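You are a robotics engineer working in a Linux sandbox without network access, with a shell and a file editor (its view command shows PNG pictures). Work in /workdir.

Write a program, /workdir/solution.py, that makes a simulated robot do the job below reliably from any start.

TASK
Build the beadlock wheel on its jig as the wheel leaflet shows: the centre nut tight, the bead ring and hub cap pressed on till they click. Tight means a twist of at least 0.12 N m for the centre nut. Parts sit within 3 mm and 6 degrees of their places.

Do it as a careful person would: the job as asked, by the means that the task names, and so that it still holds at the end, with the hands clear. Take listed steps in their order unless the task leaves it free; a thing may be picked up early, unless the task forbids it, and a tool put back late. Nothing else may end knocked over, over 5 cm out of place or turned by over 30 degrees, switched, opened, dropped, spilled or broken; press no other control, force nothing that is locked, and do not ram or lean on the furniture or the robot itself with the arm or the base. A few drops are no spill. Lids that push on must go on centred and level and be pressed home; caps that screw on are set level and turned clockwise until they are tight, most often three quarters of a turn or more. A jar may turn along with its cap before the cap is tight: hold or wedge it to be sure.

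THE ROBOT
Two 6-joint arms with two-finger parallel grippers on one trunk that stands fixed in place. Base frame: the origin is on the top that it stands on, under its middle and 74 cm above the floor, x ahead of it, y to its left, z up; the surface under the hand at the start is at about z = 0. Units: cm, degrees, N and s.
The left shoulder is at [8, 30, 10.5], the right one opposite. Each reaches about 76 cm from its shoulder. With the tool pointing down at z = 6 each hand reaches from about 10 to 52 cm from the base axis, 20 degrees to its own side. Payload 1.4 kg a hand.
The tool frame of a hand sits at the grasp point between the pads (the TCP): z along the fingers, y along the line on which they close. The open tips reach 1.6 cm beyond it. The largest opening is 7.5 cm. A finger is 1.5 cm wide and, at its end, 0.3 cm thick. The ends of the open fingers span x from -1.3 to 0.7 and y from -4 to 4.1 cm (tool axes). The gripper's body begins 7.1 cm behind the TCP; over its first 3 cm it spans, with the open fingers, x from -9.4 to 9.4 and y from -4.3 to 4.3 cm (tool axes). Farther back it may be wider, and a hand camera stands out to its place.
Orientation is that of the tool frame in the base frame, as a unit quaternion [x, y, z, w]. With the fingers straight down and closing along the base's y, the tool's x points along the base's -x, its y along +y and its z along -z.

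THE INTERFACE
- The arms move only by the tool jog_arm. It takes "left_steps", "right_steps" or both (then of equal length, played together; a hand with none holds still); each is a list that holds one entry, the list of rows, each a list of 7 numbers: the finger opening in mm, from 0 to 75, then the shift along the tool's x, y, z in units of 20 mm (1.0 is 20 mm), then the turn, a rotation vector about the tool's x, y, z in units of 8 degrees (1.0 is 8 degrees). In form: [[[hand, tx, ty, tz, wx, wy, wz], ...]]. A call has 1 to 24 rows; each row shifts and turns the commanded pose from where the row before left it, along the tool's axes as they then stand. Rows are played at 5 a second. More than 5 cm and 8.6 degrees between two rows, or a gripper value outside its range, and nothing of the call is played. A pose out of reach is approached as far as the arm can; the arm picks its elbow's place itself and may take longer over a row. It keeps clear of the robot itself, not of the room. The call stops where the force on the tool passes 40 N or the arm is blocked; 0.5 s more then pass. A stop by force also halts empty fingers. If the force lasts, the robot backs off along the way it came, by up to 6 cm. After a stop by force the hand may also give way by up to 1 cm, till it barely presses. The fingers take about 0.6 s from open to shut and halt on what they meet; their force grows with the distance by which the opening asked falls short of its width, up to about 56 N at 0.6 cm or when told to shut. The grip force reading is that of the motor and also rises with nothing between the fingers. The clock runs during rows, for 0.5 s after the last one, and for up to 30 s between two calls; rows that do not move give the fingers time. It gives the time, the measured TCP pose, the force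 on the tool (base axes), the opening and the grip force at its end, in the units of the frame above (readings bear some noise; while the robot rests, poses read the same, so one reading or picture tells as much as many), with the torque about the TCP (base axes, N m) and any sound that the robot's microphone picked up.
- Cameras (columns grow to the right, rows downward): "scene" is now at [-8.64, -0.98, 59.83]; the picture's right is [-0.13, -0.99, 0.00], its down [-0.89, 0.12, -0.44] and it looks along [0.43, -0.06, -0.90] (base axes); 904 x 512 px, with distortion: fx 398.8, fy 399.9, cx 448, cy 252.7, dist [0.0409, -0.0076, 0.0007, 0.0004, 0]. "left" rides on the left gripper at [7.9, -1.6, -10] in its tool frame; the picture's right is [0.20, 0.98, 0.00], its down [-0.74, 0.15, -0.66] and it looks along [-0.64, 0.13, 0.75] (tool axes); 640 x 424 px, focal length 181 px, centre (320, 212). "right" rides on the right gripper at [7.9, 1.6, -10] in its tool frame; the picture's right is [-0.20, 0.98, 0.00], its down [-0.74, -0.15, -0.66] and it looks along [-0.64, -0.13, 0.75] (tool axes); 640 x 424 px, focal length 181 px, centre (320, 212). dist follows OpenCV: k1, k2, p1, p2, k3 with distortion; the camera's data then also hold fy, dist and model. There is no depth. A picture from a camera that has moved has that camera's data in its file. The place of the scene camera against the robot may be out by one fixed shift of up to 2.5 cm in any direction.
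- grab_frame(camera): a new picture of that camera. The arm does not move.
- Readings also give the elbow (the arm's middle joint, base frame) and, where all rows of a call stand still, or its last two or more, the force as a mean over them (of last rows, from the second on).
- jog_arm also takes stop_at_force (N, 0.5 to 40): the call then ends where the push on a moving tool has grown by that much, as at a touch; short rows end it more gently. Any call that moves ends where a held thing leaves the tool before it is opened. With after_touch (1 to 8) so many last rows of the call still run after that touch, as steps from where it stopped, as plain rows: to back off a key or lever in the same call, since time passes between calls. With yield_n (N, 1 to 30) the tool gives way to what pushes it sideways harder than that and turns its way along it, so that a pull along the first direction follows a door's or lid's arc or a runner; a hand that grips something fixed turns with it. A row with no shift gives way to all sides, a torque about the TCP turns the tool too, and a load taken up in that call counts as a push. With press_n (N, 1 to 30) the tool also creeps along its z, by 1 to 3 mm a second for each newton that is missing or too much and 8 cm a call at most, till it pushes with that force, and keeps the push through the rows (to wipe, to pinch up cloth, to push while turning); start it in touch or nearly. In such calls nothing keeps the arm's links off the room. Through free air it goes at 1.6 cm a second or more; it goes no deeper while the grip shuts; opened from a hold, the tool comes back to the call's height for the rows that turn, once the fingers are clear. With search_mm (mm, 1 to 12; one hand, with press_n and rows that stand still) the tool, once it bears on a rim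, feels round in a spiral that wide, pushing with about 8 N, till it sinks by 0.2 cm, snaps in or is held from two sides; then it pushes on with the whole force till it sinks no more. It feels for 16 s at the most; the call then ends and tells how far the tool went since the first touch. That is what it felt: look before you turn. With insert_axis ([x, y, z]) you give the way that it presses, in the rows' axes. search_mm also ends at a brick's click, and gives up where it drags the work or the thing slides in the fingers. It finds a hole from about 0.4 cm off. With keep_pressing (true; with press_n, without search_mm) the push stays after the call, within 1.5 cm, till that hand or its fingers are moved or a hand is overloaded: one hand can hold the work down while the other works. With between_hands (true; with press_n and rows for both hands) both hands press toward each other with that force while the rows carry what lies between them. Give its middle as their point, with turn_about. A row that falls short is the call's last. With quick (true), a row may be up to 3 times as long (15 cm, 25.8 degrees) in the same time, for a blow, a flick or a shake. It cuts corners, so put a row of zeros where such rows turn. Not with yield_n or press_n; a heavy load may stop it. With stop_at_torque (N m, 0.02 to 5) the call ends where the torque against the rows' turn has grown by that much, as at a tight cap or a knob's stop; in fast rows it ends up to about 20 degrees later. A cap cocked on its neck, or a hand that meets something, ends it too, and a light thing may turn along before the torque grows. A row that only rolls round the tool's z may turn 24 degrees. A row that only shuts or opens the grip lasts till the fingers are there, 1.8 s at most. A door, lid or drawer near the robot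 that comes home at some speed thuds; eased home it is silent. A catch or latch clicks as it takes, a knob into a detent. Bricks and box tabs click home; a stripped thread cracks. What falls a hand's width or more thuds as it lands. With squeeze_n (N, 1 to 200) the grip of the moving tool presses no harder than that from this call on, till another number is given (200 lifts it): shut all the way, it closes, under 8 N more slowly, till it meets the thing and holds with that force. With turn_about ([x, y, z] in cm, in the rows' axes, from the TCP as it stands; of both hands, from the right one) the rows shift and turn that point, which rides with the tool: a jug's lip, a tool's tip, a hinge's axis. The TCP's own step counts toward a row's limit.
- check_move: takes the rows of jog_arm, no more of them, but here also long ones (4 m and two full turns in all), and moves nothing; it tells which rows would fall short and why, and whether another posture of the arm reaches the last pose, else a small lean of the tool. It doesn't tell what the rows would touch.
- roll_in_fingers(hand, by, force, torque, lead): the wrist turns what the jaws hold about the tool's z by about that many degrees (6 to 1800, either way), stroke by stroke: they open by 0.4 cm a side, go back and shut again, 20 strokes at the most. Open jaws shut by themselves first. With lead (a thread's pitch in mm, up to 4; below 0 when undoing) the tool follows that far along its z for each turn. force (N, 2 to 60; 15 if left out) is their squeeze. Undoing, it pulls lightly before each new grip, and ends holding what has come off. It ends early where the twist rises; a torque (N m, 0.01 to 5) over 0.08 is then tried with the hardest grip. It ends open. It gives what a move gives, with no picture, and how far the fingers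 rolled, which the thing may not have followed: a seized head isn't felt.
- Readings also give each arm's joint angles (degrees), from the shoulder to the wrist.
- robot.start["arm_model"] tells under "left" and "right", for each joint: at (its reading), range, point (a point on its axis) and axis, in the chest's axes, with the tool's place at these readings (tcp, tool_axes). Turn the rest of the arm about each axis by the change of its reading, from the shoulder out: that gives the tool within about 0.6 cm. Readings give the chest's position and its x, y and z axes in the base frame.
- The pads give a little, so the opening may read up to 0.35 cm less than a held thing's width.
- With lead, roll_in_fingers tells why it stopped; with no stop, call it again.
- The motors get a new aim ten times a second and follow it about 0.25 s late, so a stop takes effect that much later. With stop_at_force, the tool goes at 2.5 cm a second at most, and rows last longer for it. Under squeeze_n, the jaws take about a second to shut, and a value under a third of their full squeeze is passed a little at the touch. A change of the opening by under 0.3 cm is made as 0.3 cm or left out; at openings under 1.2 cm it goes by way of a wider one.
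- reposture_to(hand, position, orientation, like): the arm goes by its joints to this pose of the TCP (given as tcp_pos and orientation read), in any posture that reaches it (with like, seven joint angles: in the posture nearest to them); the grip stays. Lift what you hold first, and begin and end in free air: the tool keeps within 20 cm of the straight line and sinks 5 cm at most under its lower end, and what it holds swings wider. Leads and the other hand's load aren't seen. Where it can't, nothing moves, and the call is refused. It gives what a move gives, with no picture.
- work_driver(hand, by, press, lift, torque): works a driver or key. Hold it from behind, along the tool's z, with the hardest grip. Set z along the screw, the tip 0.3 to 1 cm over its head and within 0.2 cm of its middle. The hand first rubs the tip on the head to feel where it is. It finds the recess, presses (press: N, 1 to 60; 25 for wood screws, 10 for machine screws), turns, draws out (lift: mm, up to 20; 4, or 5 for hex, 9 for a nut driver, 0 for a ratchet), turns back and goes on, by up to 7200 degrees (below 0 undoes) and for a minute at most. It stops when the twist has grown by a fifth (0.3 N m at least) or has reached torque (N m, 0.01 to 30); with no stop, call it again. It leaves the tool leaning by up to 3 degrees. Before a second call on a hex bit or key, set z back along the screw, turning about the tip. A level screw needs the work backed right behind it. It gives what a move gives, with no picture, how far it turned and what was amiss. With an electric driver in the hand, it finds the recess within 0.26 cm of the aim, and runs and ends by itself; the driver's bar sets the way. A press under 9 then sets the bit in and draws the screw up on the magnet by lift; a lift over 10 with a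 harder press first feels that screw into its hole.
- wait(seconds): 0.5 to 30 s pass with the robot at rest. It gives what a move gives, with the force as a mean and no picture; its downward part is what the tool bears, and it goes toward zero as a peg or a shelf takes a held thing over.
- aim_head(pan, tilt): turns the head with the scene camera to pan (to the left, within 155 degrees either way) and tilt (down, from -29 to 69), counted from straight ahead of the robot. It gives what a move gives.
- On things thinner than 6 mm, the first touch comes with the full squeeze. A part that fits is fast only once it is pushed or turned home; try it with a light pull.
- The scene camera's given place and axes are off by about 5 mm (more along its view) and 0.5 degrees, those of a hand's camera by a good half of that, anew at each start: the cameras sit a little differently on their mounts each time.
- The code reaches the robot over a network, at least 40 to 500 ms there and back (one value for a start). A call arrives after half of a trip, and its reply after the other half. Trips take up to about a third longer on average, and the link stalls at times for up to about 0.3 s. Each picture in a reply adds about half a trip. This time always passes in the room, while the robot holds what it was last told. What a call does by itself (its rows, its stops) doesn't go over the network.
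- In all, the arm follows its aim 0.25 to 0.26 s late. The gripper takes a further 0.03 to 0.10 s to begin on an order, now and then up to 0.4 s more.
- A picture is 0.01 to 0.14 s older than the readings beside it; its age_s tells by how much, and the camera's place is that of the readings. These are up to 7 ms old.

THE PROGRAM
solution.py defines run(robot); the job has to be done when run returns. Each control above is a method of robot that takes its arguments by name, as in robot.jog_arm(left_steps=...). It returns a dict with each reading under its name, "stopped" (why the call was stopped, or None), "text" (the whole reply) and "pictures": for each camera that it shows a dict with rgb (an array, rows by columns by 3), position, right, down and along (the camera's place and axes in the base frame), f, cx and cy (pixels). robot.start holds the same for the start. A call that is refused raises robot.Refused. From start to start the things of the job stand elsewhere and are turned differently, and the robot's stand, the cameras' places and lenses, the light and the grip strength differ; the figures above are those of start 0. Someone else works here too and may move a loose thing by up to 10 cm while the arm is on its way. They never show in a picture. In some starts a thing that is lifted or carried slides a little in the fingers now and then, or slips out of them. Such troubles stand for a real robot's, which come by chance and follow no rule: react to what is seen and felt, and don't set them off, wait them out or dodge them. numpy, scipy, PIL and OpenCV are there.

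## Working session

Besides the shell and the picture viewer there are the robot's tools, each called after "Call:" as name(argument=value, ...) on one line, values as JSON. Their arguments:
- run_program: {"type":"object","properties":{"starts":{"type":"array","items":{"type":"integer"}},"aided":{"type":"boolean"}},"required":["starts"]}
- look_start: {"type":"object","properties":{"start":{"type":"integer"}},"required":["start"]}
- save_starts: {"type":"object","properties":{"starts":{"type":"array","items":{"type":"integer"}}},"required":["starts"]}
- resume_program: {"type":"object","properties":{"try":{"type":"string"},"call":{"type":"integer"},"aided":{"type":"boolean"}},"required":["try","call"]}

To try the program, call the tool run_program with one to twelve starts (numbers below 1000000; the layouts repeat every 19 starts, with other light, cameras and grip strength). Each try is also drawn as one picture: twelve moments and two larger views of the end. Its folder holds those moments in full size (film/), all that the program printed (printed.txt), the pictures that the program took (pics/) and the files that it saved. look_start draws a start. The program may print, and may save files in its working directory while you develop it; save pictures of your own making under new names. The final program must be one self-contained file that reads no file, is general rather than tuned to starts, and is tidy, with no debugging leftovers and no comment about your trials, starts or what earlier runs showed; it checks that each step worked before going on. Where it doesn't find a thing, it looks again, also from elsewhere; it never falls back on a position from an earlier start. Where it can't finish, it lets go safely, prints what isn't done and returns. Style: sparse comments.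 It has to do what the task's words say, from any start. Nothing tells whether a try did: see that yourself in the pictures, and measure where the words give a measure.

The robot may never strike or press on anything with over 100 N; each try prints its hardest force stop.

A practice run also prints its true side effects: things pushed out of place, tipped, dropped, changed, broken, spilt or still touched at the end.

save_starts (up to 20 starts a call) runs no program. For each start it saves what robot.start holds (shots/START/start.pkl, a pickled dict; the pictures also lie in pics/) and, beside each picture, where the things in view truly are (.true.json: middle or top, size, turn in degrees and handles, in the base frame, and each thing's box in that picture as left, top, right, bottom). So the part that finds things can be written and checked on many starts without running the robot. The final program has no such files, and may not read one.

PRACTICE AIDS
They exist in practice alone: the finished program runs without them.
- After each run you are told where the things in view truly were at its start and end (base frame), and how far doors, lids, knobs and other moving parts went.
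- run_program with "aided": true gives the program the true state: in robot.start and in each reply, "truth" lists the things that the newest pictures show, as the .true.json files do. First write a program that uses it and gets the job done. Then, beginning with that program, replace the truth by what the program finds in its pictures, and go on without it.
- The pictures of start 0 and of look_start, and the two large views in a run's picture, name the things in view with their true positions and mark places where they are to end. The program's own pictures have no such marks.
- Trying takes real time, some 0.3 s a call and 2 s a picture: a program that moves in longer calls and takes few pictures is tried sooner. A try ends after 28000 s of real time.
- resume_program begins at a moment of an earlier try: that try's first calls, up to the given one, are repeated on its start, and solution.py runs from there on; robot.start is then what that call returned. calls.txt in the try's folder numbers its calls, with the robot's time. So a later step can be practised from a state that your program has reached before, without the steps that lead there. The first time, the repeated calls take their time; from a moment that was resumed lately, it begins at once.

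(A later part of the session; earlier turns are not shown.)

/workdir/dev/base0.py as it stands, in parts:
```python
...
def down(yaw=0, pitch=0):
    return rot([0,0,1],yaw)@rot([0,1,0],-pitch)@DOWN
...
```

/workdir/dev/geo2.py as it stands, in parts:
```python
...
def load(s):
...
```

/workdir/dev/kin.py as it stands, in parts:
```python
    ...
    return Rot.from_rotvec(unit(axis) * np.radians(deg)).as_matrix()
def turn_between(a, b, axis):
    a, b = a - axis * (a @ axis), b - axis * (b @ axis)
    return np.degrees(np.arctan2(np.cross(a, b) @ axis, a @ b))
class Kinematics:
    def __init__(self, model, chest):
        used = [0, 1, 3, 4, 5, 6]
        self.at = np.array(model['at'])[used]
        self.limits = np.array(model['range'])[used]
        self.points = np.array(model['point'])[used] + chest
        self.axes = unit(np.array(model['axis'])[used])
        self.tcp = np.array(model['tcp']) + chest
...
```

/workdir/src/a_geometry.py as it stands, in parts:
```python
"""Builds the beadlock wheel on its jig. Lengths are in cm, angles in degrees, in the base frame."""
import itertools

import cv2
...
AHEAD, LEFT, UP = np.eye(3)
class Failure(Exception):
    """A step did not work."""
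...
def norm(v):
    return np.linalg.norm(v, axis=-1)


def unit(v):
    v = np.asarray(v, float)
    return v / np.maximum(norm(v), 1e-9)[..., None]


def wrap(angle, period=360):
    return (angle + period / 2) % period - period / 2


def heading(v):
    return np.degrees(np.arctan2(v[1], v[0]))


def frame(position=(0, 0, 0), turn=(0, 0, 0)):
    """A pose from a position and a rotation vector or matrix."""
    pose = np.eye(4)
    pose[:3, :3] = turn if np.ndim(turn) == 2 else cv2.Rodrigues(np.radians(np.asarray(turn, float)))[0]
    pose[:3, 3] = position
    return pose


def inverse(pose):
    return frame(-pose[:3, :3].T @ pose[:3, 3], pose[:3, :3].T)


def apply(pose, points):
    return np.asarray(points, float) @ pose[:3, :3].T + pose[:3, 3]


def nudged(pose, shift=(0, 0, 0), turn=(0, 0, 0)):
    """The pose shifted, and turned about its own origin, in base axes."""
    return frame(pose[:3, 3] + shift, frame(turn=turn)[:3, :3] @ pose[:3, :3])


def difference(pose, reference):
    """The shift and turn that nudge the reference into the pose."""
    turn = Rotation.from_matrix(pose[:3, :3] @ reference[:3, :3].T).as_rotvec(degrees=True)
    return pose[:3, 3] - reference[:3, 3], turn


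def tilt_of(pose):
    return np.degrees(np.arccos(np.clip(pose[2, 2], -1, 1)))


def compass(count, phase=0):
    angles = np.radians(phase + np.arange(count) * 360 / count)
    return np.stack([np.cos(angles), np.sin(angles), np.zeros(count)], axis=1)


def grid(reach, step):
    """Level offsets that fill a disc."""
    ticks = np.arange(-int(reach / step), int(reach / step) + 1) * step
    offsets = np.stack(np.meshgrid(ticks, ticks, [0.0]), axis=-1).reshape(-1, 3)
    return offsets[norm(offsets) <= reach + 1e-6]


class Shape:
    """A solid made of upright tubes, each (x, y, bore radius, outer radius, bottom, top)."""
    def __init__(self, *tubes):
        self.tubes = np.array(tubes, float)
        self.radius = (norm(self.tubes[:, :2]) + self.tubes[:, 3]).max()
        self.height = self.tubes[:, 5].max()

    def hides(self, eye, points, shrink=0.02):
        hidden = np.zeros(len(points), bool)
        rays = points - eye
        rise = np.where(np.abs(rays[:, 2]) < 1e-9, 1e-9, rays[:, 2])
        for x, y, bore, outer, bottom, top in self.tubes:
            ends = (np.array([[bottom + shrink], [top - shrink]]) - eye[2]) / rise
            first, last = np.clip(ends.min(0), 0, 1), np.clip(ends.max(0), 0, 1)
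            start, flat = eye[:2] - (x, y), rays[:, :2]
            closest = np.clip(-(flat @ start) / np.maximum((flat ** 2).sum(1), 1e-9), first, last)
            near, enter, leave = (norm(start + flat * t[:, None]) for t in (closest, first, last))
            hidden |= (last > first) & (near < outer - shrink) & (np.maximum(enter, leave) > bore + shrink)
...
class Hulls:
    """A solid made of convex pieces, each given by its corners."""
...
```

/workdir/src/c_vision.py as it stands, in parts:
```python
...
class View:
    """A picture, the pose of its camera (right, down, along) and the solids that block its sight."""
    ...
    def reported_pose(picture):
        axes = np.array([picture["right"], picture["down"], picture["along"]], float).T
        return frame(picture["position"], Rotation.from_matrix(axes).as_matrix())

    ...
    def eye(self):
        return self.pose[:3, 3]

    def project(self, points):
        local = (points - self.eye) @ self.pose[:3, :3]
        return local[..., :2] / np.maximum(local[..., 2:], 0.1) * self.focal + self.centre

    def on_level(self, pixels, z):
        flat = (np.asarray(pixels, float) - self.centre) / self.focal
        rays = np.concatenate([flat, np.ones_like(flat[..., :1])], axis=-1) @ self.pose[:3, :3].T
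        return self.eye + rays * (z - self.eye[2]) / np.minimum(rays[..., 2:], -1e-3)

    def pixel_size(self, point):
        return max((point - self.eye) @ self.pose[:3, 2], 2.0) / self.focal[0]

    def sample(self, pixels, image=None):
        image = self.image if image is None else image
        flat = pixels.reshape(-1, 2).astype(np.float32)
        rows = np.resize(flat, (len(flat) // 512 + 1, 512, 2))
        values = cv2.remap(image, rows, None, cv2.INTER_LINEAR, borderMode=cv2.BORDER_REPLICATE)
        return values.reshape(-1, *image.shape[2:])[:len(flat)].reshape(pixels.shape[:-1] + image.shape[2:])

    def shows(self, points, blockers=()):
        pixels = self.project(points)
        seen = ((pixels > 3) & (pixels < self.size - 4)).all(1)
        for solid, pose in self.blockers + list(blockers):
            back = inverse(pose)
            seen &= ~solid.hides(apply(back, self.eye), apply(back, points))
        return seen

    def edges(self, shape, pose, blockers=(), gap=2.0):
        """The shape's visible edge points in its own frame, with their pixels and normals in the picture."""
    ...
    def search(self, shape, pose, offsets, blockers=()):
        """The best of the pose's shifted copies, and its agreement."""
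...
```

View /workdir/v/a.png

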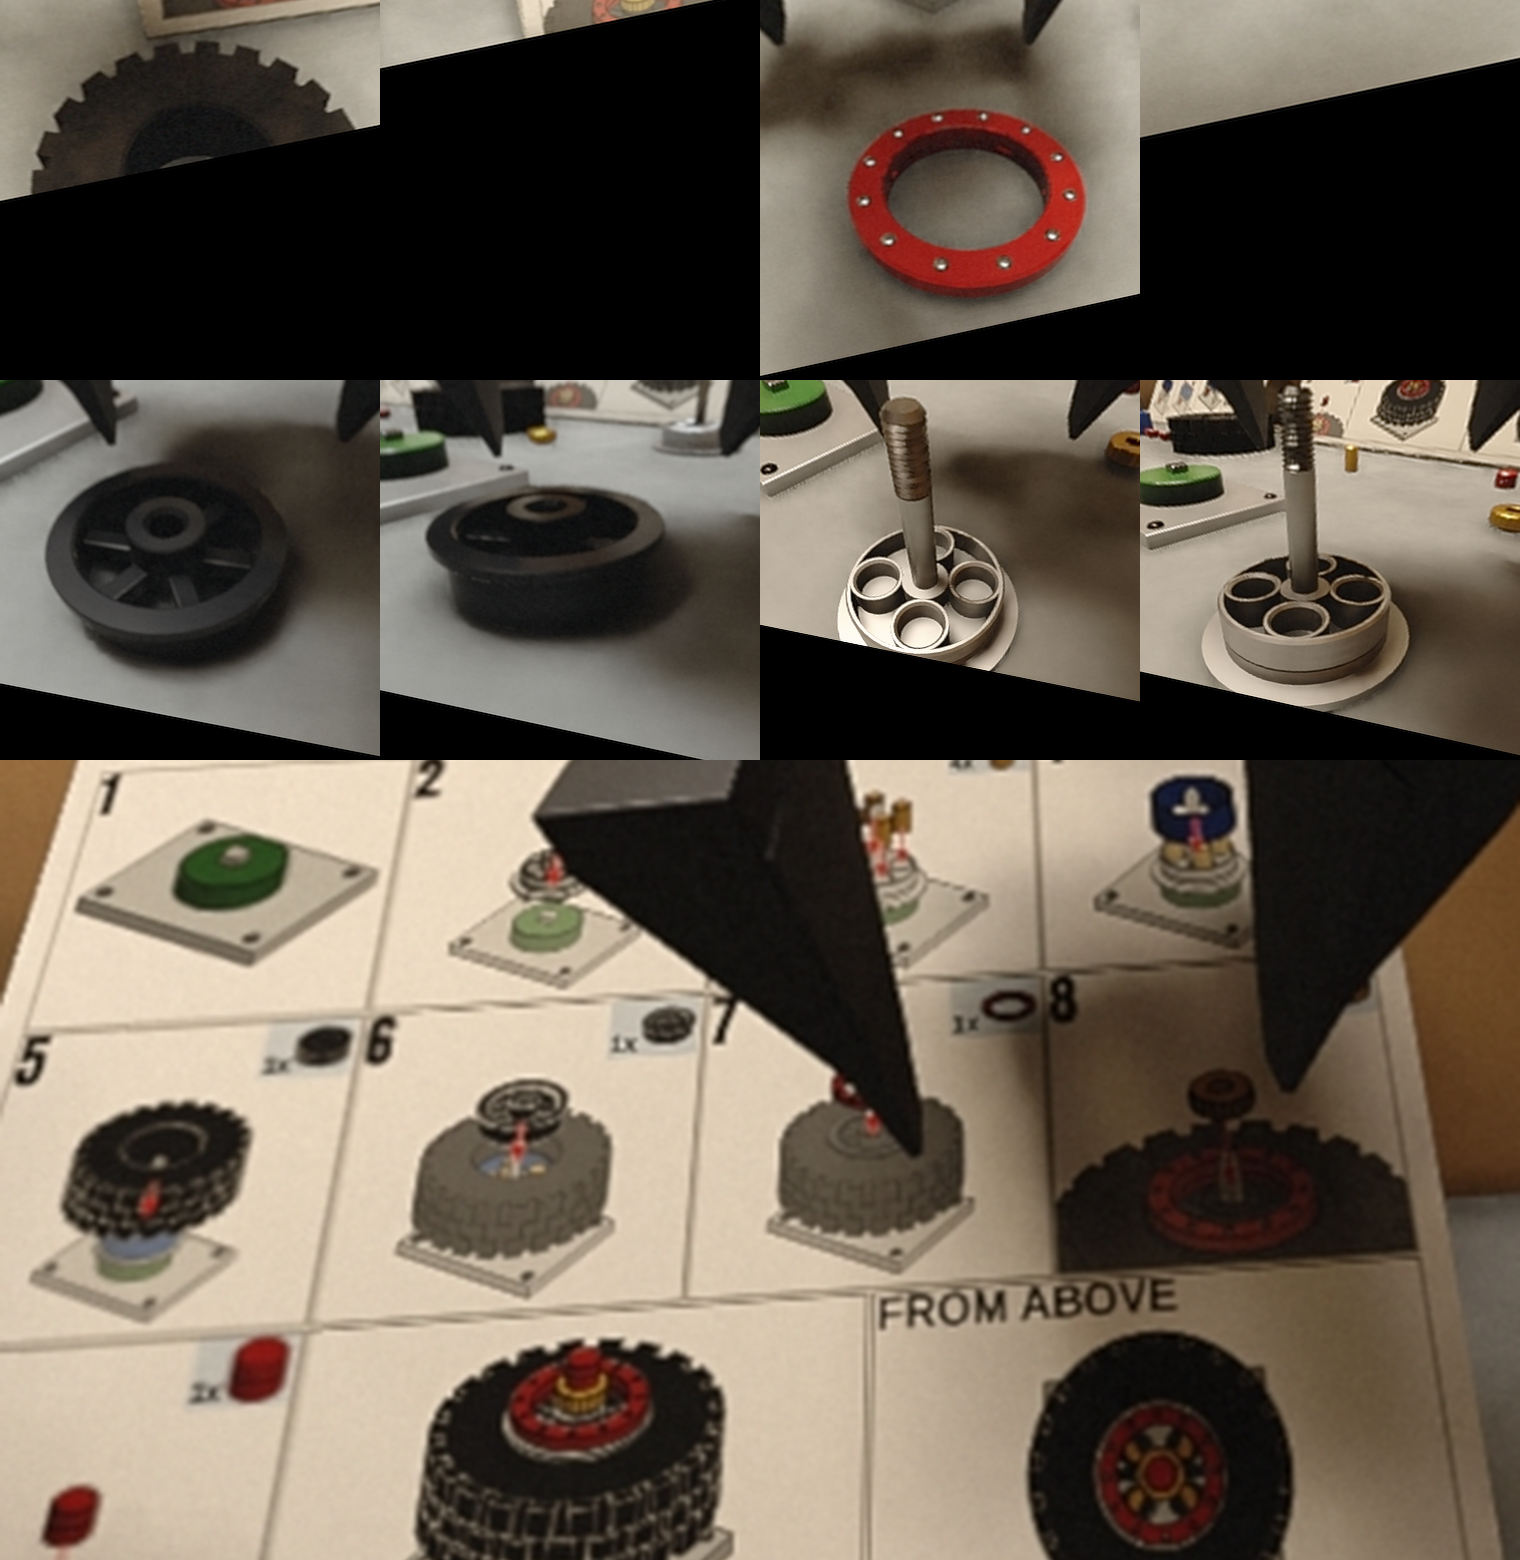

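```bash
cd /workdir && python3 - <<'E'
s=open('src/a_geometry.py').read()
s=s.replace("import itertools\n","import functools\nimport itertools\nfrom dataclasses import dataclass\n")
s=s.replace('''def frame(position''','''def turn_between(a, b, axis):
    a, b = a - axis * (a @ axis), b - axis * (b @ axis)
    return np.degrees(np.arctan2(np.linalg.det([a, b, axis]), a @ b))


def rotation(turn):
    return cv2.Rodrigues(np.radians(np.asarray(turn, float)))[0]


def frame(position''')
s=s.replace("else cv2.Rodrigues(np.radians(np.asarray(turn, float)))[0]\n    pose","else rotation(turn)\n    pose")
s=s.replace('''def tilt_of''','''def line(start, end, stride):
    """Poses from the start (left out) to the end, a stride apart."""
    shift, turn = difference(end, start)
    count = int(max(norm(shift) / stride, norm(turn) / 7)) + 1
    return [nudged(start, shift * k / count, turn * k / count) for k in range(1, count + 1)]


def tilt_of''')
s=s.replace('''def grid(reach''','''def lattice(*ticks):
    return np.array(list(itertools.product(*ticks)), float)


def grid(reach''')
s=s.replace("offsets = np.stack(np.meshgrid(ticks, ticks, [0.0]), axis=-1).reshape(-1, 3)","offsets = lattice(ticks, ticks, [0])")
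s=s.replace('''        self.height = self.tubes[:, 5].max()

''','''        self.height = self.tubes[:, 5].max()
        self.skin = np.vstack([compass(int(8 + 8 * outer)) * outer + (x, y, z)
                               for x, y, _, outer, *ends in self.tubes for z in ends])

    def distance(self, points):
        x, y, bore, outer, bottom, top = self.tubes.T
        radius = np.hypot(points[:, :1] - x, points[:, 1:2] - y)
        beside = np.maximum(radius - outer, np.where(bore > 0, bore - radius, -np.inf))
        above = np.maximum(points[:, 2:] - top, bottom - points[:, 2:])
        return np.where((beside > 0) & (above > 0), np.hypot(beside, above), np.maximum(beside, above)).min()

''')
open('src/a_geometry.py','w').write(s)
E
mv src/c_vision.py src/b_vision.py
cat > src/c_arm.py <<'E'


# ---------------------------------------------------------------- arms

FINGERTIP = 1.6
# Sections of a finger in the tool frame: z, least x, greatest x, thickness.
FINGER = np.array([(1.48, -0.55, 0.56, 0.24), (-1.37, -2.72, 0.71, 0.66), (-6.5, -4.85, 0.62, 2.9)])


def tool_turn(yaw, pitch=0):
    """The fingers point down, tipped forward by the pitch; the camera looks along the yaw."""
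    return rotation(yaw * UP) @ rotation(-pitch * LEFT) @ np.diag([-1.0, 1, -1])


def finger_pieces(gap):
    return [[(x, side * (gap / 2 + y), z) for z, *xs, thickness in sections for x in xs for y in (0, thickness)]
            for sections in (FINGER[:2], FINGER[1:]) for side in (-1, 1)]


def hand_solid(gap):
    half = max(gap / 2 + 3, 5)
    return Hulls(*finger_pieces(gap), lattice((-9.4, 2.9), (-half, half), (-25, -6.5)))


@functools.lru_cache
def hand_skin(gap):
    points = [lattice(np.linspace(-9.4, 2.9, 8), np.linspace(-4.3, 4.3, 6), (-7.1, -10)),
              lattice((6, 8.5, 11), (-4, -1.3, 1.3, 4), (-8.3, -12.5)),
              compass(12) * 5 + (-4.4, 0, -16), compass(12) * 8 + (-4.4, 0, -22)]
    for z in (FINGERTIP, 1.2, 0.8, 0.3, -0.4, -1.3, -2.3, -3.5, -5, -6.5):
        back, front, thickness = (np.interp(-z, -FINGER[:, 0], column) for column in FINGER.T[1:])
        points += [lattice(np.linspace(back, front, 5), (gap / 2, gap / 2 + thickness), [z]) * (1, side, 1)
                   for side in (-1, 1)]
    return np.vstack(points)


class Kinematics:
    JOINTS = [0, 1, 3, 4, 5, 6]

    def __init__(self, model, chest):
        self.zero = np.array(model["at"])[self.JOINTS]
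        self.limits = np.array(model["range"])[self.JOINTS]
        self.points = apply(chest, model["point"])[self.JOINTS]
        self.axes = unit(model["axis"])[self.JOINTS] @ chest[:3, :3].T
        self.tool = chest @ frame(model["tcp"], Rotation.from_matrix(np.transpose(model["tool_axes"])).as_matrix())
        along = np.linalg.lstsq(self.axes[4:].T, self.points[5] - self.points[4], rcond=None)[0]
        self.wrist = self.points[5] - along[1] * self.axes[5]
        self.base = self.points[0] * (1, 1, 0)

    def chain(self, joints):
        """The tool's pose, and a point on each joint's axis and that axis."""
        carry, points, axes = np.eye(4), [], []
        for point, axis, angle in zip(self.points, self.axes, joints - self.zero):
            points.append(apply(carry, point))
            axes.append(carry[:3, :3] @ axis)
            turn = rotation(axis * angle)
            carry = carry @ frame(point - turn @ point, turn)
        return carry @ self.tool, np.array(points), np.array(axes)

    def pose(self, joints):
        return self.chain(joints)[0]

    def solve(self, pose):
        """Joint angles for the pose, elbow up; the elbow comes out straight where the pose is too far."""
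        points, axes, hinge = self.points, self.axes, self.axes[1]
        carry = pose @ inverse(self.tool)
        wrist = apply(carry, self.wrist) - points[0]
        swing = turn_between(np.cross(hinge, UP), wrist, axes[0])
        back = rotation(-swing * axes[0])
        wrist, turn = back @ wrist + points[0], back @ carry[:3, :3]
        last = turn @ axes[5]
        fifth = unit(np.cross(hinge, last)) * np.sign(np.linalg.det([hinge, axes[5], axes[4]]))
        pitch = turn_between(axes[4], fifth, hinge)
        pitched = rotation(pitch * hinge)
        lean = turn_between(pitched @ axes[5], last, fifth)
        roll = turn_between(rotation(lean * fifth) @ pitched @ self.tool[:3, 0], turn @ self.tool[:3, 0], last)
        span = wrist - pitched @ (self.wrist - points[3]) - points[1]
        upper, fore = points[2] - points[1], points[3] - points[2]
        cosine = (span @ span - upper @ upper - fore @ fore) / (2 * norm(upper) * norm(fore))
        elbow = np.degrees(np.arccos(np.clip(cosine, -1, 1))) - turn_between(upper, fore, hinge)
        shoulder = turn_between(upper + rotation(elbow * hinge) @ fore, span, hinge)
        return wrap(self.zero + (swing, shoulder, elbow, pitch - shoulder - elbow, lean, roll))

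    def margin(self, joints):
        return min((joints - self.limits[:, 0]).min(), (self.limits[:, 1] - joints).min())

    def gravity(self, joints):
        """Roughly the torque of the links' weight on each joint, in N m."""
        tool, points, axes = self.chain(joints)
        centres = np.array([points[0], points[1:3].mean(0), points[2:4].mean(0), *points[4:], apply(tool, (-3, 0, -8))])
        weights = np.triu(np.tile([0, 1.4, 1.0, 0.45, 0.4, 0.8], (6, 1))) * 0.0981
        levers = weights @ centres - weights.sum(1)[:, None] * points
        return (np.cross(levers, -UP) * axes).sum(1)


class Arm:
    """Moves one arm in true poses: its errors and its joints' friction are allowed for."""

    # Joint offsets, sag per N m, and the camera's shift and turn on its mount.
    USUAL_ERRORS = np.array([0, 0, 0, 0, 0, 0, 0, 0.03, 0.2, 0.22, 0.3, 0, 0, 0, 0, 0, 0, 0])
    ERROR_SPREAD = np.array([1, 1, 1, 2.5, 2.5, 2.5, 0.01, 0.02, 0.07, 0.1, 0.15, 0.01, 0.04, 0.04, 0.05, 0.2, 0.2, 0.2])
    BACKLASH = np.array([0.12, 0, 0, 0, 0.03, 0.04])
    DEAD_BAND = np.array([0.15, 0.25, 0.25, 0.28, 0.2, 0.2])

    def __init__(self, robot, side):
        self.robot, self.side, start = robot, side, robot.start
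        chest = frame(start["chest position"], Rotation.from_matrix(np.transpose(start["chest axes"])).as_matrix())
        self.kinematics = Kinematics(start["arm_model"][side], chest)
        self.base = self.kinematics.base
        self.errors = self.USUAL_ERRORS.copy()
        self.leads = np.array([-self.DEAD_BAND, self.DEAD_BAND])
        self.rising = np.zeros(6, int)
        self.slack = np.zeros(6)
        self.joints = self.aim = self.kinematics.zero
        self.read(start)
        self.aim = self.joints
        self.mount = inverse(self.kinematics.pose(self.joints)) @ View.reported_pose(start["pictures"][side])
        self.opening = 7.5
        self.load = self.grip = None

    def read(self, reply):
        turn = Rotation.from_quat(reply[self.side + "_orientation"]).as_matrix()
        self.track(self.kinematics.solve(frame(reply[self.side + "_tcp_pos"], turn)))
        self.gap = reply[self.side + "_finger_gap"]
        self.force = np.array(reply[self.side + "_wrist_force"])
        self.torque = np.array(reply[self.side + "_ft_torque"])
        self.reply = reply

    def track(self, joints):
        self.slack = np.clip(self.slack - (joints - self.joints), -self.BACKLASH, self.BACKLASH)
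        self.joints = joints

    def bent(self, joints, errors):
        return joints + errors[:6] + errors[6:12] * self.kinematics.gravity(joints)

    def pose_at(self, joints):
        return self.kinematics.pose(self.bent(joints, self.errors))

    def camera_on_tool(self, errors):
        return frame(errors[12:15], errors[15:]) @ self.mount

    def camera_at(self, joints, errors):
        return self.kinematics.pose(self.bent(joints, errors)) @ self.camera_on_tool(errors)

    @property
    def pose(self):
        return self.pose_at(self.joints + self.slack)

    def solve(self, pose):
        """What the joints read when the tool truly is at the pose."""
        true = self.kinematics.solve(pose)
        guess = true - self.errors[:6]
        return guess + true - self.bent(guess, self.errors)

    def margin(self, pose):
        return self.kinematics.margin(self.solve(pose))

    def snapshot(self):
        picture = self.robot.grab_frame(camera=self.side)["pictures"][self.side]
        self.track(self.kinematics.solve(View.reported_pose(picture) @ inverse(self.mount)))
        return picture, self.joints + self.slack, self.gap

    def view(self, picture, joints, gap):
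        return View(picture, self.camera_at(joints, self.errors), [(hand_solid(gap), self.pose_at(joints))])

    def look(self):
        return keep(self, self.view(*self.snapshot()))  #dbg
        return self.view(*self.snapshot())

    def rows(self, aims):
        rows, last = [], self.kinematics.pose(self.aim)
        for aim in aims:
            for pose in line(last, self.kinematics.pose(aim), 4.5):
                shift, turn = difference(inverse(last) @ pose, np.eye(4))
                rows.append([float(self.opening * 10), *(shift / 2).tolist(), *(turn / 8).tolist()])
                last = pose
        return rows

    def play(self, aims, **options):
        """Commands these joint angles one after the other."""
        if min(map(self.kinematics.margin, aims)) < min(0.3, self.kinematics.margin(self.aim) - 0.1):
            raise Failure(f"a move is out of the {self.side} arm's reach")
        rows = self.rows(aims)
        for first in range(0, len(rows), 24):
            self.read(self.robot.jog_arm(**{self.side + "_steps": [rows[first:first + 24]]}, **options))
            if self.reply["stopped"]:
                self.aim = self.joints
                note('STOP', self.reply['stopped'], self.pose[:3, 3], self.force)  #dbg
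                raise Failure(f"the {self.side} arm was stopped ({self.reply['stopped']})")
        self.aim = aims[-1]
        trace(self, len(rows), options)  #dbg

    def follow(self, poses, free=True, **options):
        """Leads each joint by its dead band, which moves through free air teach."""
        aims, last, slack = [], self.joints + self.slack, self.slack
        aim = self.aim
        for pose in poses:
            joints = self.solve(pose)
            moving = np.abs(joints - last) > 0.02
            self.rising = np.where(moving, joints > last, self.rising)
            slack = np.where(moving, (1 - 2 * self.rising) * self.BACKLASH, slack)
            aim = np.where(moving, joints - slack + self.leads[self.rising, range(6)], aim)
            last = np.where(moving, joints, last)
            aims.append(aim)
        moved = aim != self.aim
        self.play(aims + [aim], **options)
        if free:
            lead = np.clip(self.aim - self.joints, -4 * self.DEAD_BAND, 4 * self.DEAD_BAND)
            self.leads[self.rising, range(6)] += 0.8 * moved * (lead - self.leads[self.rising, range(6)])

    def move(self, goal, stride=1.0, **options):
        self.follow(line(self.pose, goal, stride), **options)

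    def settle(self, goal, tolerance=0.04):
        for _ in range(4):
            self.move(goal, 0.6)
            note('  settle', difference(self.pose, goal)[0] * 10, difference(self.pose, goal)[1])  #dbg
            if norm(difference(self.pose, goal)[0] * (1, 1, 0.5)) < tolerance:
                break

    def set_fingers(self, opening, **options):
        self.opening = min(opening, 7.5)
        self.play([self.aim] * 3, **options)
E
cat > src/d_parts.py <<'E'


# ---------------------------------------------------------------- the wheel's parts

SCREWS = lattice((-3.4, 3.4), (-4.4, 4.4), [0.85])
POCKETS = compass(4, 45) * 1.49
JIG = Shape((0, 0, 0, 2.5, 0.8, 2.2), *[(x, y, 0, 0.37, 0.8, z) for x, y, z in SCREWS])
JIG_PLATE = Shape((0, 0, 0, 5.2, 0, 0.8), *[(x, y, 0, 0.9, 0, z) for x, y, z in SCREWS])
HEAD_POST = Shape((0, 0, 0, 5, 0, 4.8), (0, 0, 0, 4.2, 0, 9), (-1, 0, 0, 3.5, 0, 60))


@dataclass(eq=False)
class Thing:
    shape: Shape
    pose: np.ndarray

    @property
    def place(self):
        return self.pose[:3, 3]
E
cat > src/e_room.py <<'E'


# ---------------------------------------------------------------- moving about

class Room:
    """Knows what stands where, and takes the arms round it."""

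    CLUTTER = 8.0

    def __init__(self, arms):
        self.arms = arms
        self.things = [Thing(HEAD_POST, frame())]
        self.things += [Thing(Shape((0, 0, 0, 6, 0, 14)), frame(arm.base)) for arm in arms]
        self.surveyed = None
        self.resting = {}

    def ground(self, points):
        """How high unknown things may stand. Beyond the far end of the surveyed patch leans the leaflet."""
        if self.surveyed is None:
            return np.full(len(points), self.CLUTTER)
        low, high = self.surveyed
        aside = np.maximum(low[1] - points[:, 1], points[:, 1] - high[1])
        return np.maximum(np.clip(2 * aside, 0, self.CLUTTER), 1.4 * (points[:, 0] - high[0]))

    def limbs(self, arm):
        key = arm.side, tuple(arm.joints.round())
        if key not in self.resting:
            tool, points, _ = arm.kinematics.chain(arm.joints)
            spine = [points[1], points[2], points[3], apply(tool, (-4.4, 0, -12)), apply(tool, (5, 0, -10)),
                     apply(tool, (0, 0, -4))]
            beads = np.vstack([np.linspace(a, b, 4) for a, b in zip(spine, spine[1:])])
            self.resting[key] = Thing(Shape(*[(x, y, 0, 6.5, z - 6, z + 6) for x, y, z in beads]), frame())
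        return self.resting[key]

    def clearance(self, arm, points, skip=(), table=True):
        ground = self.ground(points)
        gaps = [np.where(table or ground > 0, points[:, 2] - ground, np.inf).min()]
        for thing in self.things + [self.limbs(other) for other in self.arms if other is not arm]:
            if thing not in skip and norm(points - thing.place).min() < thing.shape.radius + thing.shape.height + 3:
                gaps.append(thing.shape.distance(apply(inverse(thing.pose), points)))
        return min(gaps)

    @staticmethod
    def skin(arm):
        points = hand_skin(round(arm.gap, 1))
        return points if arm.load is None else np.vstack([points, apply(arm.grip, arm.load.shape.skin)])

    @staticmethod
    def raised(arm, pose, z):
        """The pose at another height, tipped outward as far as the arm needs to get there."""
        across = unit(np.cross(pose[:3, 3] - arm.base, UP))
        needed = min(2.5, arm.margin(pose) - 0.01)
        for pitch in range(0, 70, 2):
            tipped = nudged(pose, (z - pose[2, 3]) * UP, pitch * across)
            if arm.margin(tipped) > needed:
                return tipped
        raise Failure(f"the {arm.side} arm has no way there")

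    def route(self, arm, goal, margin=1.5):
        """Straight up, across just high enough to clear everything, and straight down."""
        start, skin = arm.pose, self.skin(arm)
        ends = arm.solve(start), arm.solve(goal)
        count = int(max(norm(difference(goal, start)[0]) / 2, np.abs(ends[1] - ends[0]).max() / 6)) + 2
        poses = [arm.pose_at(joints) for joints in np.linspace(*ends, count)]
        heights = []
        for pose in poses:
            z = pose[2, 3]
            while (lack := margin - self.clearance(arm, apply(self.raised(arm, pose, z), skin), [arm.load])) > 0:
                z += max(lack, 0.5)
                if z > 45:
                    raise Failure(f"the {arm.side} arm's way is blocked")
            heights.append(z)
        heights = np.array([max(heights[max(k - 1, 0):k + 2]) for k in range(count)])
        heights = np.minimum(np.maximum.accumulate(heights), np.maximum.accumulate(heights[::-1])[::-1])
        stations = [(start, z) for z in np.arange(start[2, 3] + 0.5, heights[0], 1.5)] + list(zip(poses, heights))
        stations += [stations[-1]] + [(goal, z) for z in np.arange(goal[2, 3] + 0.5, heights[-1], 1.5)[::-1]]
        return [self.raised(arm, pose, z) for pose, z in stations] + [goal]

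    def travel(self, arm, goal):
        arm.follow(self.route(arm, goal))

    def park(self, arm):
        rest = frame(arm.base + (20, 0, 20), tool_turn(0, 10))
        if norm(difference(arm.pose, rest)[0]) > 4:
            self.travel(arm, rest)
E
cat > src/f_calibration.py <<'E'


# ---------------------------------------------------------------- finding the jig, and calibrating on it

def find_disc(view):
    """Where the jig's green disc stands, or None."""
    red, green, blue = np.moveaxis(view.image, 2, 0)
    mask = (green > 1.15 * red) & (green > 1.3 * blue) & (green > 25)
    _, _, stats, centres = cv2.connectedComponentsWithStats(mask.astype(np.uint8))
    for area, centre in sorted(zip(stats[1:, cv2.CC_STAT_AREA], centres[1:].tolist()), reverse=True)[:3]:
        place = view.on_level(centre, 1.7)
        if area > 60 and 7 < area * view.pixel_size(place) ** 2 < 45:
            return place * (1, 1, 0)
    return None


def find_screws(view, jig, reach=1.0):
    """The pixels of the jig's screws that show, by their numbers."""
    half = int(reach / 0.05)
    ticks = np.arange(-half - 11, half + 12) * 0.05
    patch = lattice(ticks, ticks, [0]).reshape(len(ticks), len(ticks), 3)
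    template = cv2.GaussianBlur((norm(patch) > 0.37).astype(np.float32)[half:-half, half:-half], (0, 0), 1)
    found = {}
    for number, screw in enumerate(apply(jig, SCREWS)):
        match = cv2.matchTemplate(view.sample(view.project(screw + patch)).mean(2), template, cv2.TM_CCOEFF_NORMED)
        i, j = np.unravel_index(match.argmax(), match.shape)
        if match[i, j] > 0.8 and 0 < min(i, j) and max(i, j) < 2 * half:
            peak = [(a - c) / (2 * (a - 2 * b + c)) for a, b, c in (match[i - 1:i + 2, j], match[i, j - 1:j + 2])]
            spot = screw + 0.05 * np.array([i - half + peak[0], j - half + peak[1], 0])
            if view.shows(spot + compass(8) * 0.45).all():
                found[number] = view.project(spot)
    return found


def find_jig(view):
    place = find_disc(view)
    if place is None:
        return None
    poses = [view.search(JIG, frame(place, yaw * UP), grid(0.8, 0.1)) for yaw in range(-90, 90, 3)]
    pose, score = max(poses, key=lambda found: found[1])
    return pose if score > 0.2 else None


def calibrate_mount(arm, pictures):
    """Sets the camera's place on the hand by the outline of the open fingers."""
    backdrop = np.sort([picture["rgb"] for picture in pictures], axis=0)[len(pictures) // 2:].mean(0)
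    view = View(dict(pictures[0], rgb=backdrop), arm.mount, [(Hulls(lattice((-9, 3), (-9, 9), (-9, -4))), frame())])
    pieces = finger_pieces(arm.gap)
    tries = [view.search(Hulls(*pieces[:2]), frame(depth * unit(view.eye)), grid(1.2, 0.06))
             for depth in np.arange(-0.75, 0.8, 0.3)]
    pose, _ = max(tries, key=lambda found: found[1])
    pose, score = view.fit(Hulls(*pieces), pose, [0.3, 0.3, 0.3, 0.1, 0.1, 0.1], frame())
    note('mount', arm.side, *difference(pose, frame()), score)  #dbg
    tile(view, [(Hulls(*pieces), pose)], 'mount')  #dbg
    if score > 0.3:
        arm.mount = inverse(pose) @ arm.mount


def viewpoints(room, arm, target, count):
    """Poses that show the target from postures that differ as much as they can."""
    poses = []
    for turn, pitch, distance, slant in itertools.product((-80, -40, 0, 40, 80), (0, 20, 40), (19, 26), (10, 25, 38)):
        turned = tool_turn(heading(target - arm.base) + turn, pitch)
        sight = turned @ rotation(slant * LEFT) @ arm.mount[:3, 2]
        pose = frame(target - distance * sight - turned @ arm.mount[:3, 3], turned)
        if arm.margin(pose) > 5 and room.clearance(arm, apply(pose, room.skin(arm))) > 1.5:
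            poses.append(pose)
    if len(poses) < count:
        return []
    postures = np.array([arm.solve(pose) for pose in poses]) * (2, 1, 1, 1, 1.5, 0.5)
    chosen = [int(np.argmax([pose[2, 3] for pose in poses]))]
    while len(chosen) < count:
        chosen.append(int(norm(postures[:, None] - postures[chosen]).min(1).argmax()))
    return [poses[k] for k in chosen[:1] + sorted(chosen[1:], key=lambda k: postures[k, 5])]


class Calibration:
    """Fits the arms' errors and the jig's pose to the pixels of its screws."""

    def __init__(self, arms, jig):
        self.arms, self.jig, self.guess = arms, jig, jig.pose
        self.prior = np.concatenate([np.zeros(3)] + [Arm.USUAL_ERRORS] * len(arms))
        self.spread = np.concatenate([[1.5, 1.5, 3]] + [Arm.ERROR_SPREAD] * len(arms))
        self.values = self.prior.copy()
        self.sightings = []

    def jig_pose(self, values):
        return nudged(self.guess, (*values[:2], 0), values[2] * UP)

    def add(self, arm, snapshot):
        view = arm.view(*snapshot)
        place = find_disc(view)
        screws = {} if place is None else find_screws(view, frame(place, self.jig.pose[:3, :3]))
        note('screws', arm.side, list(screws))  #dbg
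        if len(screws) >= 2:
            self.sightings.append((arm, snapshot[1], view, screws))
            self.fit()

    def linearise(self, arm, joints, view, screws):
        def pixels(values):
            view.pose = arm.camera_at(joints, values[3:])
            return view.project(apply(self.jig_pose(values), SCREWS[list(screws)])).ravel()

        size = len(arm.errors)
        columns = np.r_[:3, 3 + size * self.arms.index(arm) + np.arange(size)]
        values = self.values[columns]
        expected = pixels(values)
        slopes = np.array([pixels(values + step) - expected for step in np.eye(len(values)) * 1e-3]).T / 1e-3
        noise = 0.12 ** 2 * np.eye(len(expected)) + 0.06 ** 2 * slopes[:, 3:9] @ slopes[:, 3:9].T
        whiten = np.linalg.inv(np.linalg.cholesky(noise))
        return columns, whiten @ slopes, whiten @ (np.ravel(list(screws.values())) - expected)

    def fit(self):
        for tolerance in (1e3, 10, 3):
            stiffness, pull = np.diag(self.spread ** -2.0), (self.prior - self.values) / self.spread ** 2
            rms = []  #dbg
            for sighting in self.sightings:
                columns, slopes, misses = self.linearise(*sighting)
                weight = 1 / (1 + (misses ** 2).mean() / tolerance ** 2)
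                rms.append(np.sqrt((misses ** 2).mean()))  #dbg
                stiffness[np.ix_(columns, columns)] += weight * slopes.T @ slopes
                pull[columns] += weight * slopes.T @ misses
            self.values += np.linalg.solve(stiffness, pull)
        self.rms, self.stiffness = np.array(rms), stiffness  #dbg
        self.jig.pose = self.jig_pose(self.values)
        for arm, errors in zip(self.arms, self.values[3:].reshape(len(self.arms), -1)):
            arm.errors = errors.copy()
E
```

```text
(no output)
```

```bash
cd /workdir && mkdir -p exp && cat > dev/debug.py <<'E'


import pickle, time, traceback
np.set_printoptions(precision=2, suppress=True, linewidth=200)
DBG = dict(notes=[], tiles=[], views=[], trace=[], calls=0, states={})
def note(*a):
    DBG['notes'].append(f"[{DBG['calls']}] " + ' '.join(f'{x:.2f}' if isinstance(x, (float, np.floating)) else str(x) for x in a))
def overlay(view, items, size=500, box=None, pad=8, gamma=.6):
    pix = [view.edges(s, p, [(s2, p2) for s2, p2 in items if p2 is not p], gap=2)[1] for s, p in items]
    if box is None:
        a = np.vstack(pix[:2] + [view.project(items[0][1][None, :3, 3])]); c = (a.min(0) + a.max(0)) / 2; h = max((a.max(0) - a.min(0)).max() / 2 + pad, 28)
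    else: c, h = np.array(box[:2]), box[2]
    k = size / 2 / h; M = np.array([[k, 0, size / 2 - k * c[0]], [0, k, size / 2 - k * c[1]]])
    im = cv2.warpAffine(view.image, M, (size, size), flags=cv2.INTER_CUBIC); im = (255 * (np.clip(im, 0, 255) / 255) ** gamma).astype('u1')[..., ::-1].copy()
    for px, col in zip(pix, [(255, 255, 0), (255, 0, 255), (0, 255, 0), (0, 0, 255)] * 9):
        for u in px: cv2.circle(im, tuple(np.round((u - c) * k + size / 2).astype(int).tolist()), int(size > 330), col, -1)
    return im
def label(im, t):
    cv2.putText(im, t, (3, 14), 0, 0.45, (0, 0, 0), 3); cv2.putText(im, t, (3, 14), 0, 0.45, (0, 255, 255), 1); return im
def sheet(ims, cols, out):
    ims = list(ims)
    while len(ims) % cols: ims.append(ims[0] * 0)
    cv2.imwrite(out, np.vstack([np.hstack(ims[i:i + cols]) for i in range(0, len(ims), cols)]))
def tile(view, items, text):
    DBG['tiles'].append((DBG['calls'], text, cv2.imencode('.png', label(overlay(view, items, 300), f"{DBG['calls']} {text}"))[1]))
def keep(arm, view):
    view.call = DBG['calls']
    DBG['views'].append(dict(call=DBG['calls'], pic=DBG['pic'], pose=view.pose, side=arm and arm.side, tool=arm and arm.pose, gap=arm and arm.gap, grip=arm and arm.grip, truth=DBG.get('truth')))
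    return view
def trace(arm, rows, options):
    DBG['trace'].append((DBG['calls'], arm.side, rows, arm.aim, arm.joints, arm.rising, arm.force, arm.torque, arm.pose, arm.gap))
class Spy:
    def __init__(s, robot): s.robot, s.start, s.Refused = robot, robot.start, robot.Refused
    def __getattr__(s, name):
        def call(**k):
            DBG['calls'] += 1
            r = getattr(s.robot, name)(**k)
            if r.get('pictures'):
                p = dict(list(r['pictures'].values())[0]); p['rgb'] = cv2.imencode('.png', np.ascontiguousarray(p['rgb']))[1]; DBG['pic'] = p; DBG['truth'] = r.get('truth')
            extra = {a: b for a, b in r.items() if a not in s.start and a not in ('truth',) and 'mean' not in a}
            if extra and name != 'check_move': note('EXTRA', name, extra)
            return r
        return call
_run = run
def run(robot):
    t = time.process_time()
    try: _run(Spy(robot))
    except Exception: print(traceback.format_exc()[-900:]); note(traceback.format_exc())
    print('calls', DBG['calls'], 'pics', len(DBG['views']), 'cpu', round(time.process_time() - t))
    open('notes.txt', 'w').write('\n'.join(DBG['notes']) + '\n')
    pickle.dump(DBG, open('dbg.pkl', 'wb'))
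E
cat > build.sh <<'E'
#!/bin/bash
# build.sh final | dev [experiment file]
cd /workdir
if [ "$1" = final ]; then cat src/*.py | grep -v '#dbg$' > solution.py
else cat src/*.py $2 dev/debug.py > solution.py; fi
python3 -c "import solution" && wc -l solution.py
E
chmod +x build.sh
cat > dev/lib.py <<'E'
import glob,pickle,sys
import numpy as np
def run(r): pass
for _f in sorted(glob.glob('/workdir/src/*.py'))+['/workdir/dev/debug.py']: exec(compile(open(_f).read(),_f,'exec'))
def load(r): return pickle.load(open(glob.glob(f'/workdir/runs/{r}')[0]+'/dbg.pkl','rb'))
def view_of(e):
    p=dict(e['pic']); p['rgb']=cv2.imdecode(p['rgb'],1)
    v=View(p,e['pose'],[(hand_solid(e['gap']),e['tool'])] if e['side'] else []); v.call=e['call']; return v
E
cat > exp/e1.py <<'E'


def run(robot):
    arms = [Arm(robot, s) for s in ('left', 'right')]
    room = Room(arms)
    for arm in arms: room.park(arm)
    r = robot.grab_frame(camera='scene'); p = r['pictures']['scene']; truth = r['truth']
    scene = keep(None, View(p, View.reported_pose(p)))
    jig = Thing(JIG, find_jig(scene)); note('jig', jig.place, heading(jig.pose[:, 0]))
    cal = Calibration(arms, jig); used = []
    for arm in arms:
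        poses = viewpoints(room, arm, jig.place + UP, 10)
        if not poses: continue
        used.append(arm); shots = []
        for pose in poses:
            room.travel(arm, pose); shots.append(arm.snapshot()); keep(arm, arm.view(*shots[-1])); DBG['views'][-1]['joints'] = shots[-1][1]
        calibrate_mount(arm, [s[0] for s in shots])
        for s in shots: cal.add(arm, s)
        note('cal', arm.side, arm.errors, cal.rms, jig.place, heading(jig.pose[:, 0]))
        room.park(arm)
    for e in DBG['views'][1:]:
        arm = arms[e['side'] == 'right']; e['pose'] = arm.camera_at(e['joints'], arm.errors); e['tool'] = arm.pose_at(e['joints'])
    room.things += [jig, Thing(JIG_PLATE, jig.pose)]
    for t in truth:
        if 'centre' in t and 'leaflet' not in t['name'] and t['size'][0] < 30: room.things.append(Thing(Shape((0, 0, 0, max(t['size'][:2]) * .6, 0, t['size'][2])), frame([*t['centre'][:2], 0])))
    room.surveyed = (jig.place - (25, 30, 0), jig.place + (19, 24, 0))
    for arm in used:
        arm.set_fingers(0)
        for r in (14, 24, 34, 44, 50):
            for da in (-30, 30, -20, 20, -45, 45, -10, 10, 0, 55, -55):
                az = heading(jig.place - arm.base) + da
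                pose = frame(arm.base + compass(1, az)[0] * r + 2.6 * UP, tool_turn(az, 0 if r < 40 else 25))
                if arm.margin(pose) > 3 and room.clearance(arm, apply(nudged(pose, -UP), room.skin(arm)), table=False) > 2.5: break
            else: continue
            room.travel(arm, nudged(pose, UP)); arm.settle(pose)
            zs = []
            for d in (0.8, 1.3, 1.8):
                arm.follow([nudged(pose, -(d - .3) * UP), nudged(pose, -d * UP)], free=False)
                zs.append([apply(arm.pose, [(0, 0, 1.6), (.5, 0, 1.5)])[:, 2].min(), arm.force[2]])
            note('touch', arm.side, r, np.array(zs).T.ravel())
            arm.move(nudged(pose, UP))
        arm.move(nudged(pose, 2 * UP))
        goal = arm.kinematics.pose(arm.aim)
        note('lead before', arm.aim - arm.joints)
        arm.read(robot.reposture_to(hand=arm.side, position=goal[:3, 3].tolist(), orientation=Rotation.from_matrix(goal[:3, :3]).as_quat().tolist()))
        note('lead after', arm.aim - arm.joints, arm.reply['text'][:100])
        arm.set_fingers(7.5); note('lead then', arm.aim - arm.joints)
        room.park(arm)
E
./build.sh dev exp/e1.py
```

```text
844 solution.py
```

Call:
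run_program(starts=[0,1,4], aided=true)

```text
start 0: the program ran to its end; ended at 197 s after 101 calls; force stops 0; side effects: none; picture: runs/010_start0/film.png
truly, at the start (base frame, cm): rear rim half middle [32.8, 15.9, 3.3], turned -74.0 degrees; brass weight middle [32.5, -8.9, 1.1], turned 11.0 degrees; brass weight middle [34.1, -4.5, 1.1], turned -111.0 degrees; brass weight middle [18.6, 0.1, 1.1], turned -89.0 degrees; brass weight middle [34.2, -25.6, 1.1], turned -179.0 degrees; inner ring middle [9.7, 6.4, 1.3], turned -72.0 degrees; crawler tyre middle [45.9, 16.9, 2.0], turned -179.0 degrees; front rim half middle [39.4, 2.5, 1.0], turned -169.0 degrees; bead ring middle [48.2, 4.0, 0.5], turned 155.0 degrees; centre nut middle [12.5, -11.5, 0.5], turned -163.0 degrees; hub cap middle [41.9, -5.8, 0.6], turned -73.0 degrees; thumb nut middle [42.2, 36.9, 0.6], turned -90.0 degrees; thumb nut middle [42.2, 41.9, 0.6], turned -90.0 degrees; scrap tray middle [30.2, 37.9, 1.1], turned -90.0 degrees; gearbox cover middle [41.7, 52.4, 1.7], turned -90.0 degrees; gearbox leaflet middle [63.1, 53.4, 13.3], turned -90.0 degrees
truly, at the end (base frame, cm): rear rim half middle [32.8, 15.9, 3.3], turned -74.0 degrees; brass weight middle [34.1, -4.5, 1.1], turned -111.0 degrees; brass weight middle [18.6, 0.1, 1.1], turned -89.0 degrees; brass weight middle [34.2, -25.6, 1.1], turned -179.0 degrees; inner ring middle [9.7, 6.4, 1.3], turned -72.0 degrees; crawler tyre middle [45.9, 16.9, 2.0], turned -179.0 degrees; front rim half middle [39.4, 2.5, 1.0], turned -169.0 degrees; bead ring middle [48.2, 4.0, 0.5], turned 155.0 degrees; centre nut middle [12.5, -11.5, 0.5], turned -163.0 degrees; hub cap middle [41.9, -5.8, 0.6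], turned -73.0 degrees; wheel leaflet middle [63.1, 2.9, 13.3], turned -90.0 degrees
calls 101 pics 21 cpu 9

start 1: the program ran to its end; ended at 93 s after 49 calls; force stops 0; side effects: none; picture: runs/010_start1/film.png
truly, at the start (base frame, cm): rear rim half middle [44.6, -46.6, 3.3], turned -96.0 degrees; brass weight middle [37.4, -42.9, 1.1], turned -75.0 degrees; brass weight middle [28.6, -27.7, 1.1], turned -169.0 degrees; brass weight middle [33.1, -45.4, 1.1], turned 6.0 degrees; brass weight middle [32.9, -24.8, 1.1], turned 17.0 degrees; inner ring middle [11.8, -10.4, 1.3], turned 78.0 degrees; crawler tyre middle [38.9, -15.1, 2.0], turned -93.0 degrees; front rim half middle [14.5, -53.4, 1.0], turned 60.0 degrees; bead ring middle [26.2, -48.7, 0.5], turned -144.0 degrees; centre nut middle [42.7, -36.6, 0.5], turned 167.0 degrees; hub cap middle [38.8, -39.4, 0.6], turned 13.0 degrees; output gear middle [37.2, 30.4, 0.9], turned -90.0 degrees; gearbox cover middle [41.7, 12.4, 1.7], turned -90.0 degrees; gearbox leaflet middle [63.1, 13.4, 13.3], turned -90.0 degrees; thumb nut middle [42.2, 1.9, 0.6], turned -90.0 degrees; thumb nut middle [42.2, -3.1, 0.6], turned -90.0 degrees
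truly, at the end (base frame, cm): rear rim half middle [44.6, -46.6, 3.3], turned -96.0 degrees; brass weight middle [37.4, -42.9, 1.1], turned -75.0 degrees; brass weight middle [28.6, -27.7, 1.1], turned -169.0 degrees; brass weight middle [33.1, -45.4, 1.1], turned 6.0 degrees; brass weight middle [32.9, -24.8, 1.1], turned 17.0 degrees; inner ring middle [11.8, -10.4, 1.3], turned 78.0 degrees; crawler tyre middle [38.9, -15.1, 2.0], turned -93.0 degrees; front rim half middle [14.5, -53.4, 1.0], turned 60.0 degrees; bead ring middle [26.2, -48.7, 0.5], turned -144.0 degrees; centre nut middle [42.7, -36.6, 0.5], turned 167.0 degrees; hub cap middle [38.8, -39.4, 0.6], turned 13.0 degrees; output gear middle [37.2, 30.4, 0.9], turned -90.0 degrees; gearbox cover middle [41.7, 12.4, 1.7], turned -90.0 degrees; scrap tray middle [30.2, -2.1, 1.1], turned -90.0 degrees; thumb nut middle [42.2, -3.1, 0.6], turned -90.0 degrees; thumb nut middle [42.2, 1.9, 0.6], turned -90.0 degrees
calls 49 pics 11 cpu 4

start 4: the program ran to its end; ended at 123 s after 68 calls; force stops 0; side effects: none; picture: runs/010_start4/film.png
truly, at the start (base frame, cm): rear rim half middle [16.8, -18.3, 3.3], turned -143.0 degrees; brass weight middle [36.7, -10.8, 1.1], turned 14.0 degrees; brass weight middle [41.0, -13.5, 1.1], turned -80.0 degrees; brass weight middle [29.3, 7.8, 1.1], turned -10.0 degrees; brass weight middle [22.4, 8.5, 1.1], turned -174.0 degrees; inner ring middle [4.7, 10.9, 1.3], turned -80.0 degrees; crawler tyre middle [39.0, 4.3, 2.0], turned -173.0 degrees; front rim half middle [22.3, -31.4, 1.0], turned 86.0 degrees; bead ring middle [33.7, 20.1, 0.5], turned 139.0 degrees; centre nut middle [29.6, -17.8, 0.5], turned 65.0 degrees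; hub cap middle [32.4, -13.6, 0.6], turned 43.0 degrees; thumb nut middle [37.2, 31.9, 0.6], turned -90.0 degrees; thumb nut middle [37.2, 36.9, 0.6], turned -90.0 degrees; scrap tray middle [25.2, 32.9, 1.1], turned -90.0 degrees; gearbox cover middle [36.7, 47.4, 1.7], turned -90.0 degrees; gearbox leaflet middle [58.1, 48.4, 13.3], turned -90.0 degrees
truly, at the end (base frame, cm): rear rim half middle [16.8, -18.3, 3.3], turned -143.0 degrees; brass weight middle [36.7, -10.8, 1.1], turned 14.0 degrees; brass weight middle [41.0, -13.5, 1.1], turned -80.0 degrees; brass weight middle [29.3, 7.8, 1.1], turned -10.0 degrees; brass weight middle [22.4, 8.5, 1.1], turned -174.0 degrees; inner ring middle [4.7, 10.9, 1.3], turned -80.0 degrees; crawler tyre middle [39.0, 4.3, 2.0], turned -173.0 degrees; front rim half middle [22.3, -31.4, 1.0], turned 86.0 degrees; bead ring middle [33.7, 20.1, 0.5], turned 139.0 degrees; centre nut middle [29.6, -17.8, 0.5], turned 65.0 degrees; hub cap middle [32.4, -13.6, 0.6], turned 43.0 degrees; wheel leaflet middle [57.3, -5.9, 13.3], turned -90.0 degrees
Traceback (most recent call last):
  File "solution.py", line 840, in run
    try: _run(Spy(robot))
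         ~~~~^^^^^^^^^^^^
  File "solution.py", line 790, in run
    arm.read(robot.reposture_to(hand=arm.side, position=goal[:3, 3].tolist(), orientation=Rotation.from_matrix(goal[:3, :3]).as_quat().tolist()))
             ~~~~~~~~~~~~~~~~~~^^^^^^^^^^^^^^^^^^^^^^^^^^^^^^^^^^^^^^^^^^^^^^^^^^^^^^^^^^^^^^^^^^^^^^^^^^^^^^^^^^^^^^^^^^^^^^^^^^^^^^^^^^^^^^^^^
  File "solution.py", line 830, in call
    r = getattr(s.robot, name)(**k)
Refused: it found no way there; nothing moved

calls 68 pics 21 cpu 8
```

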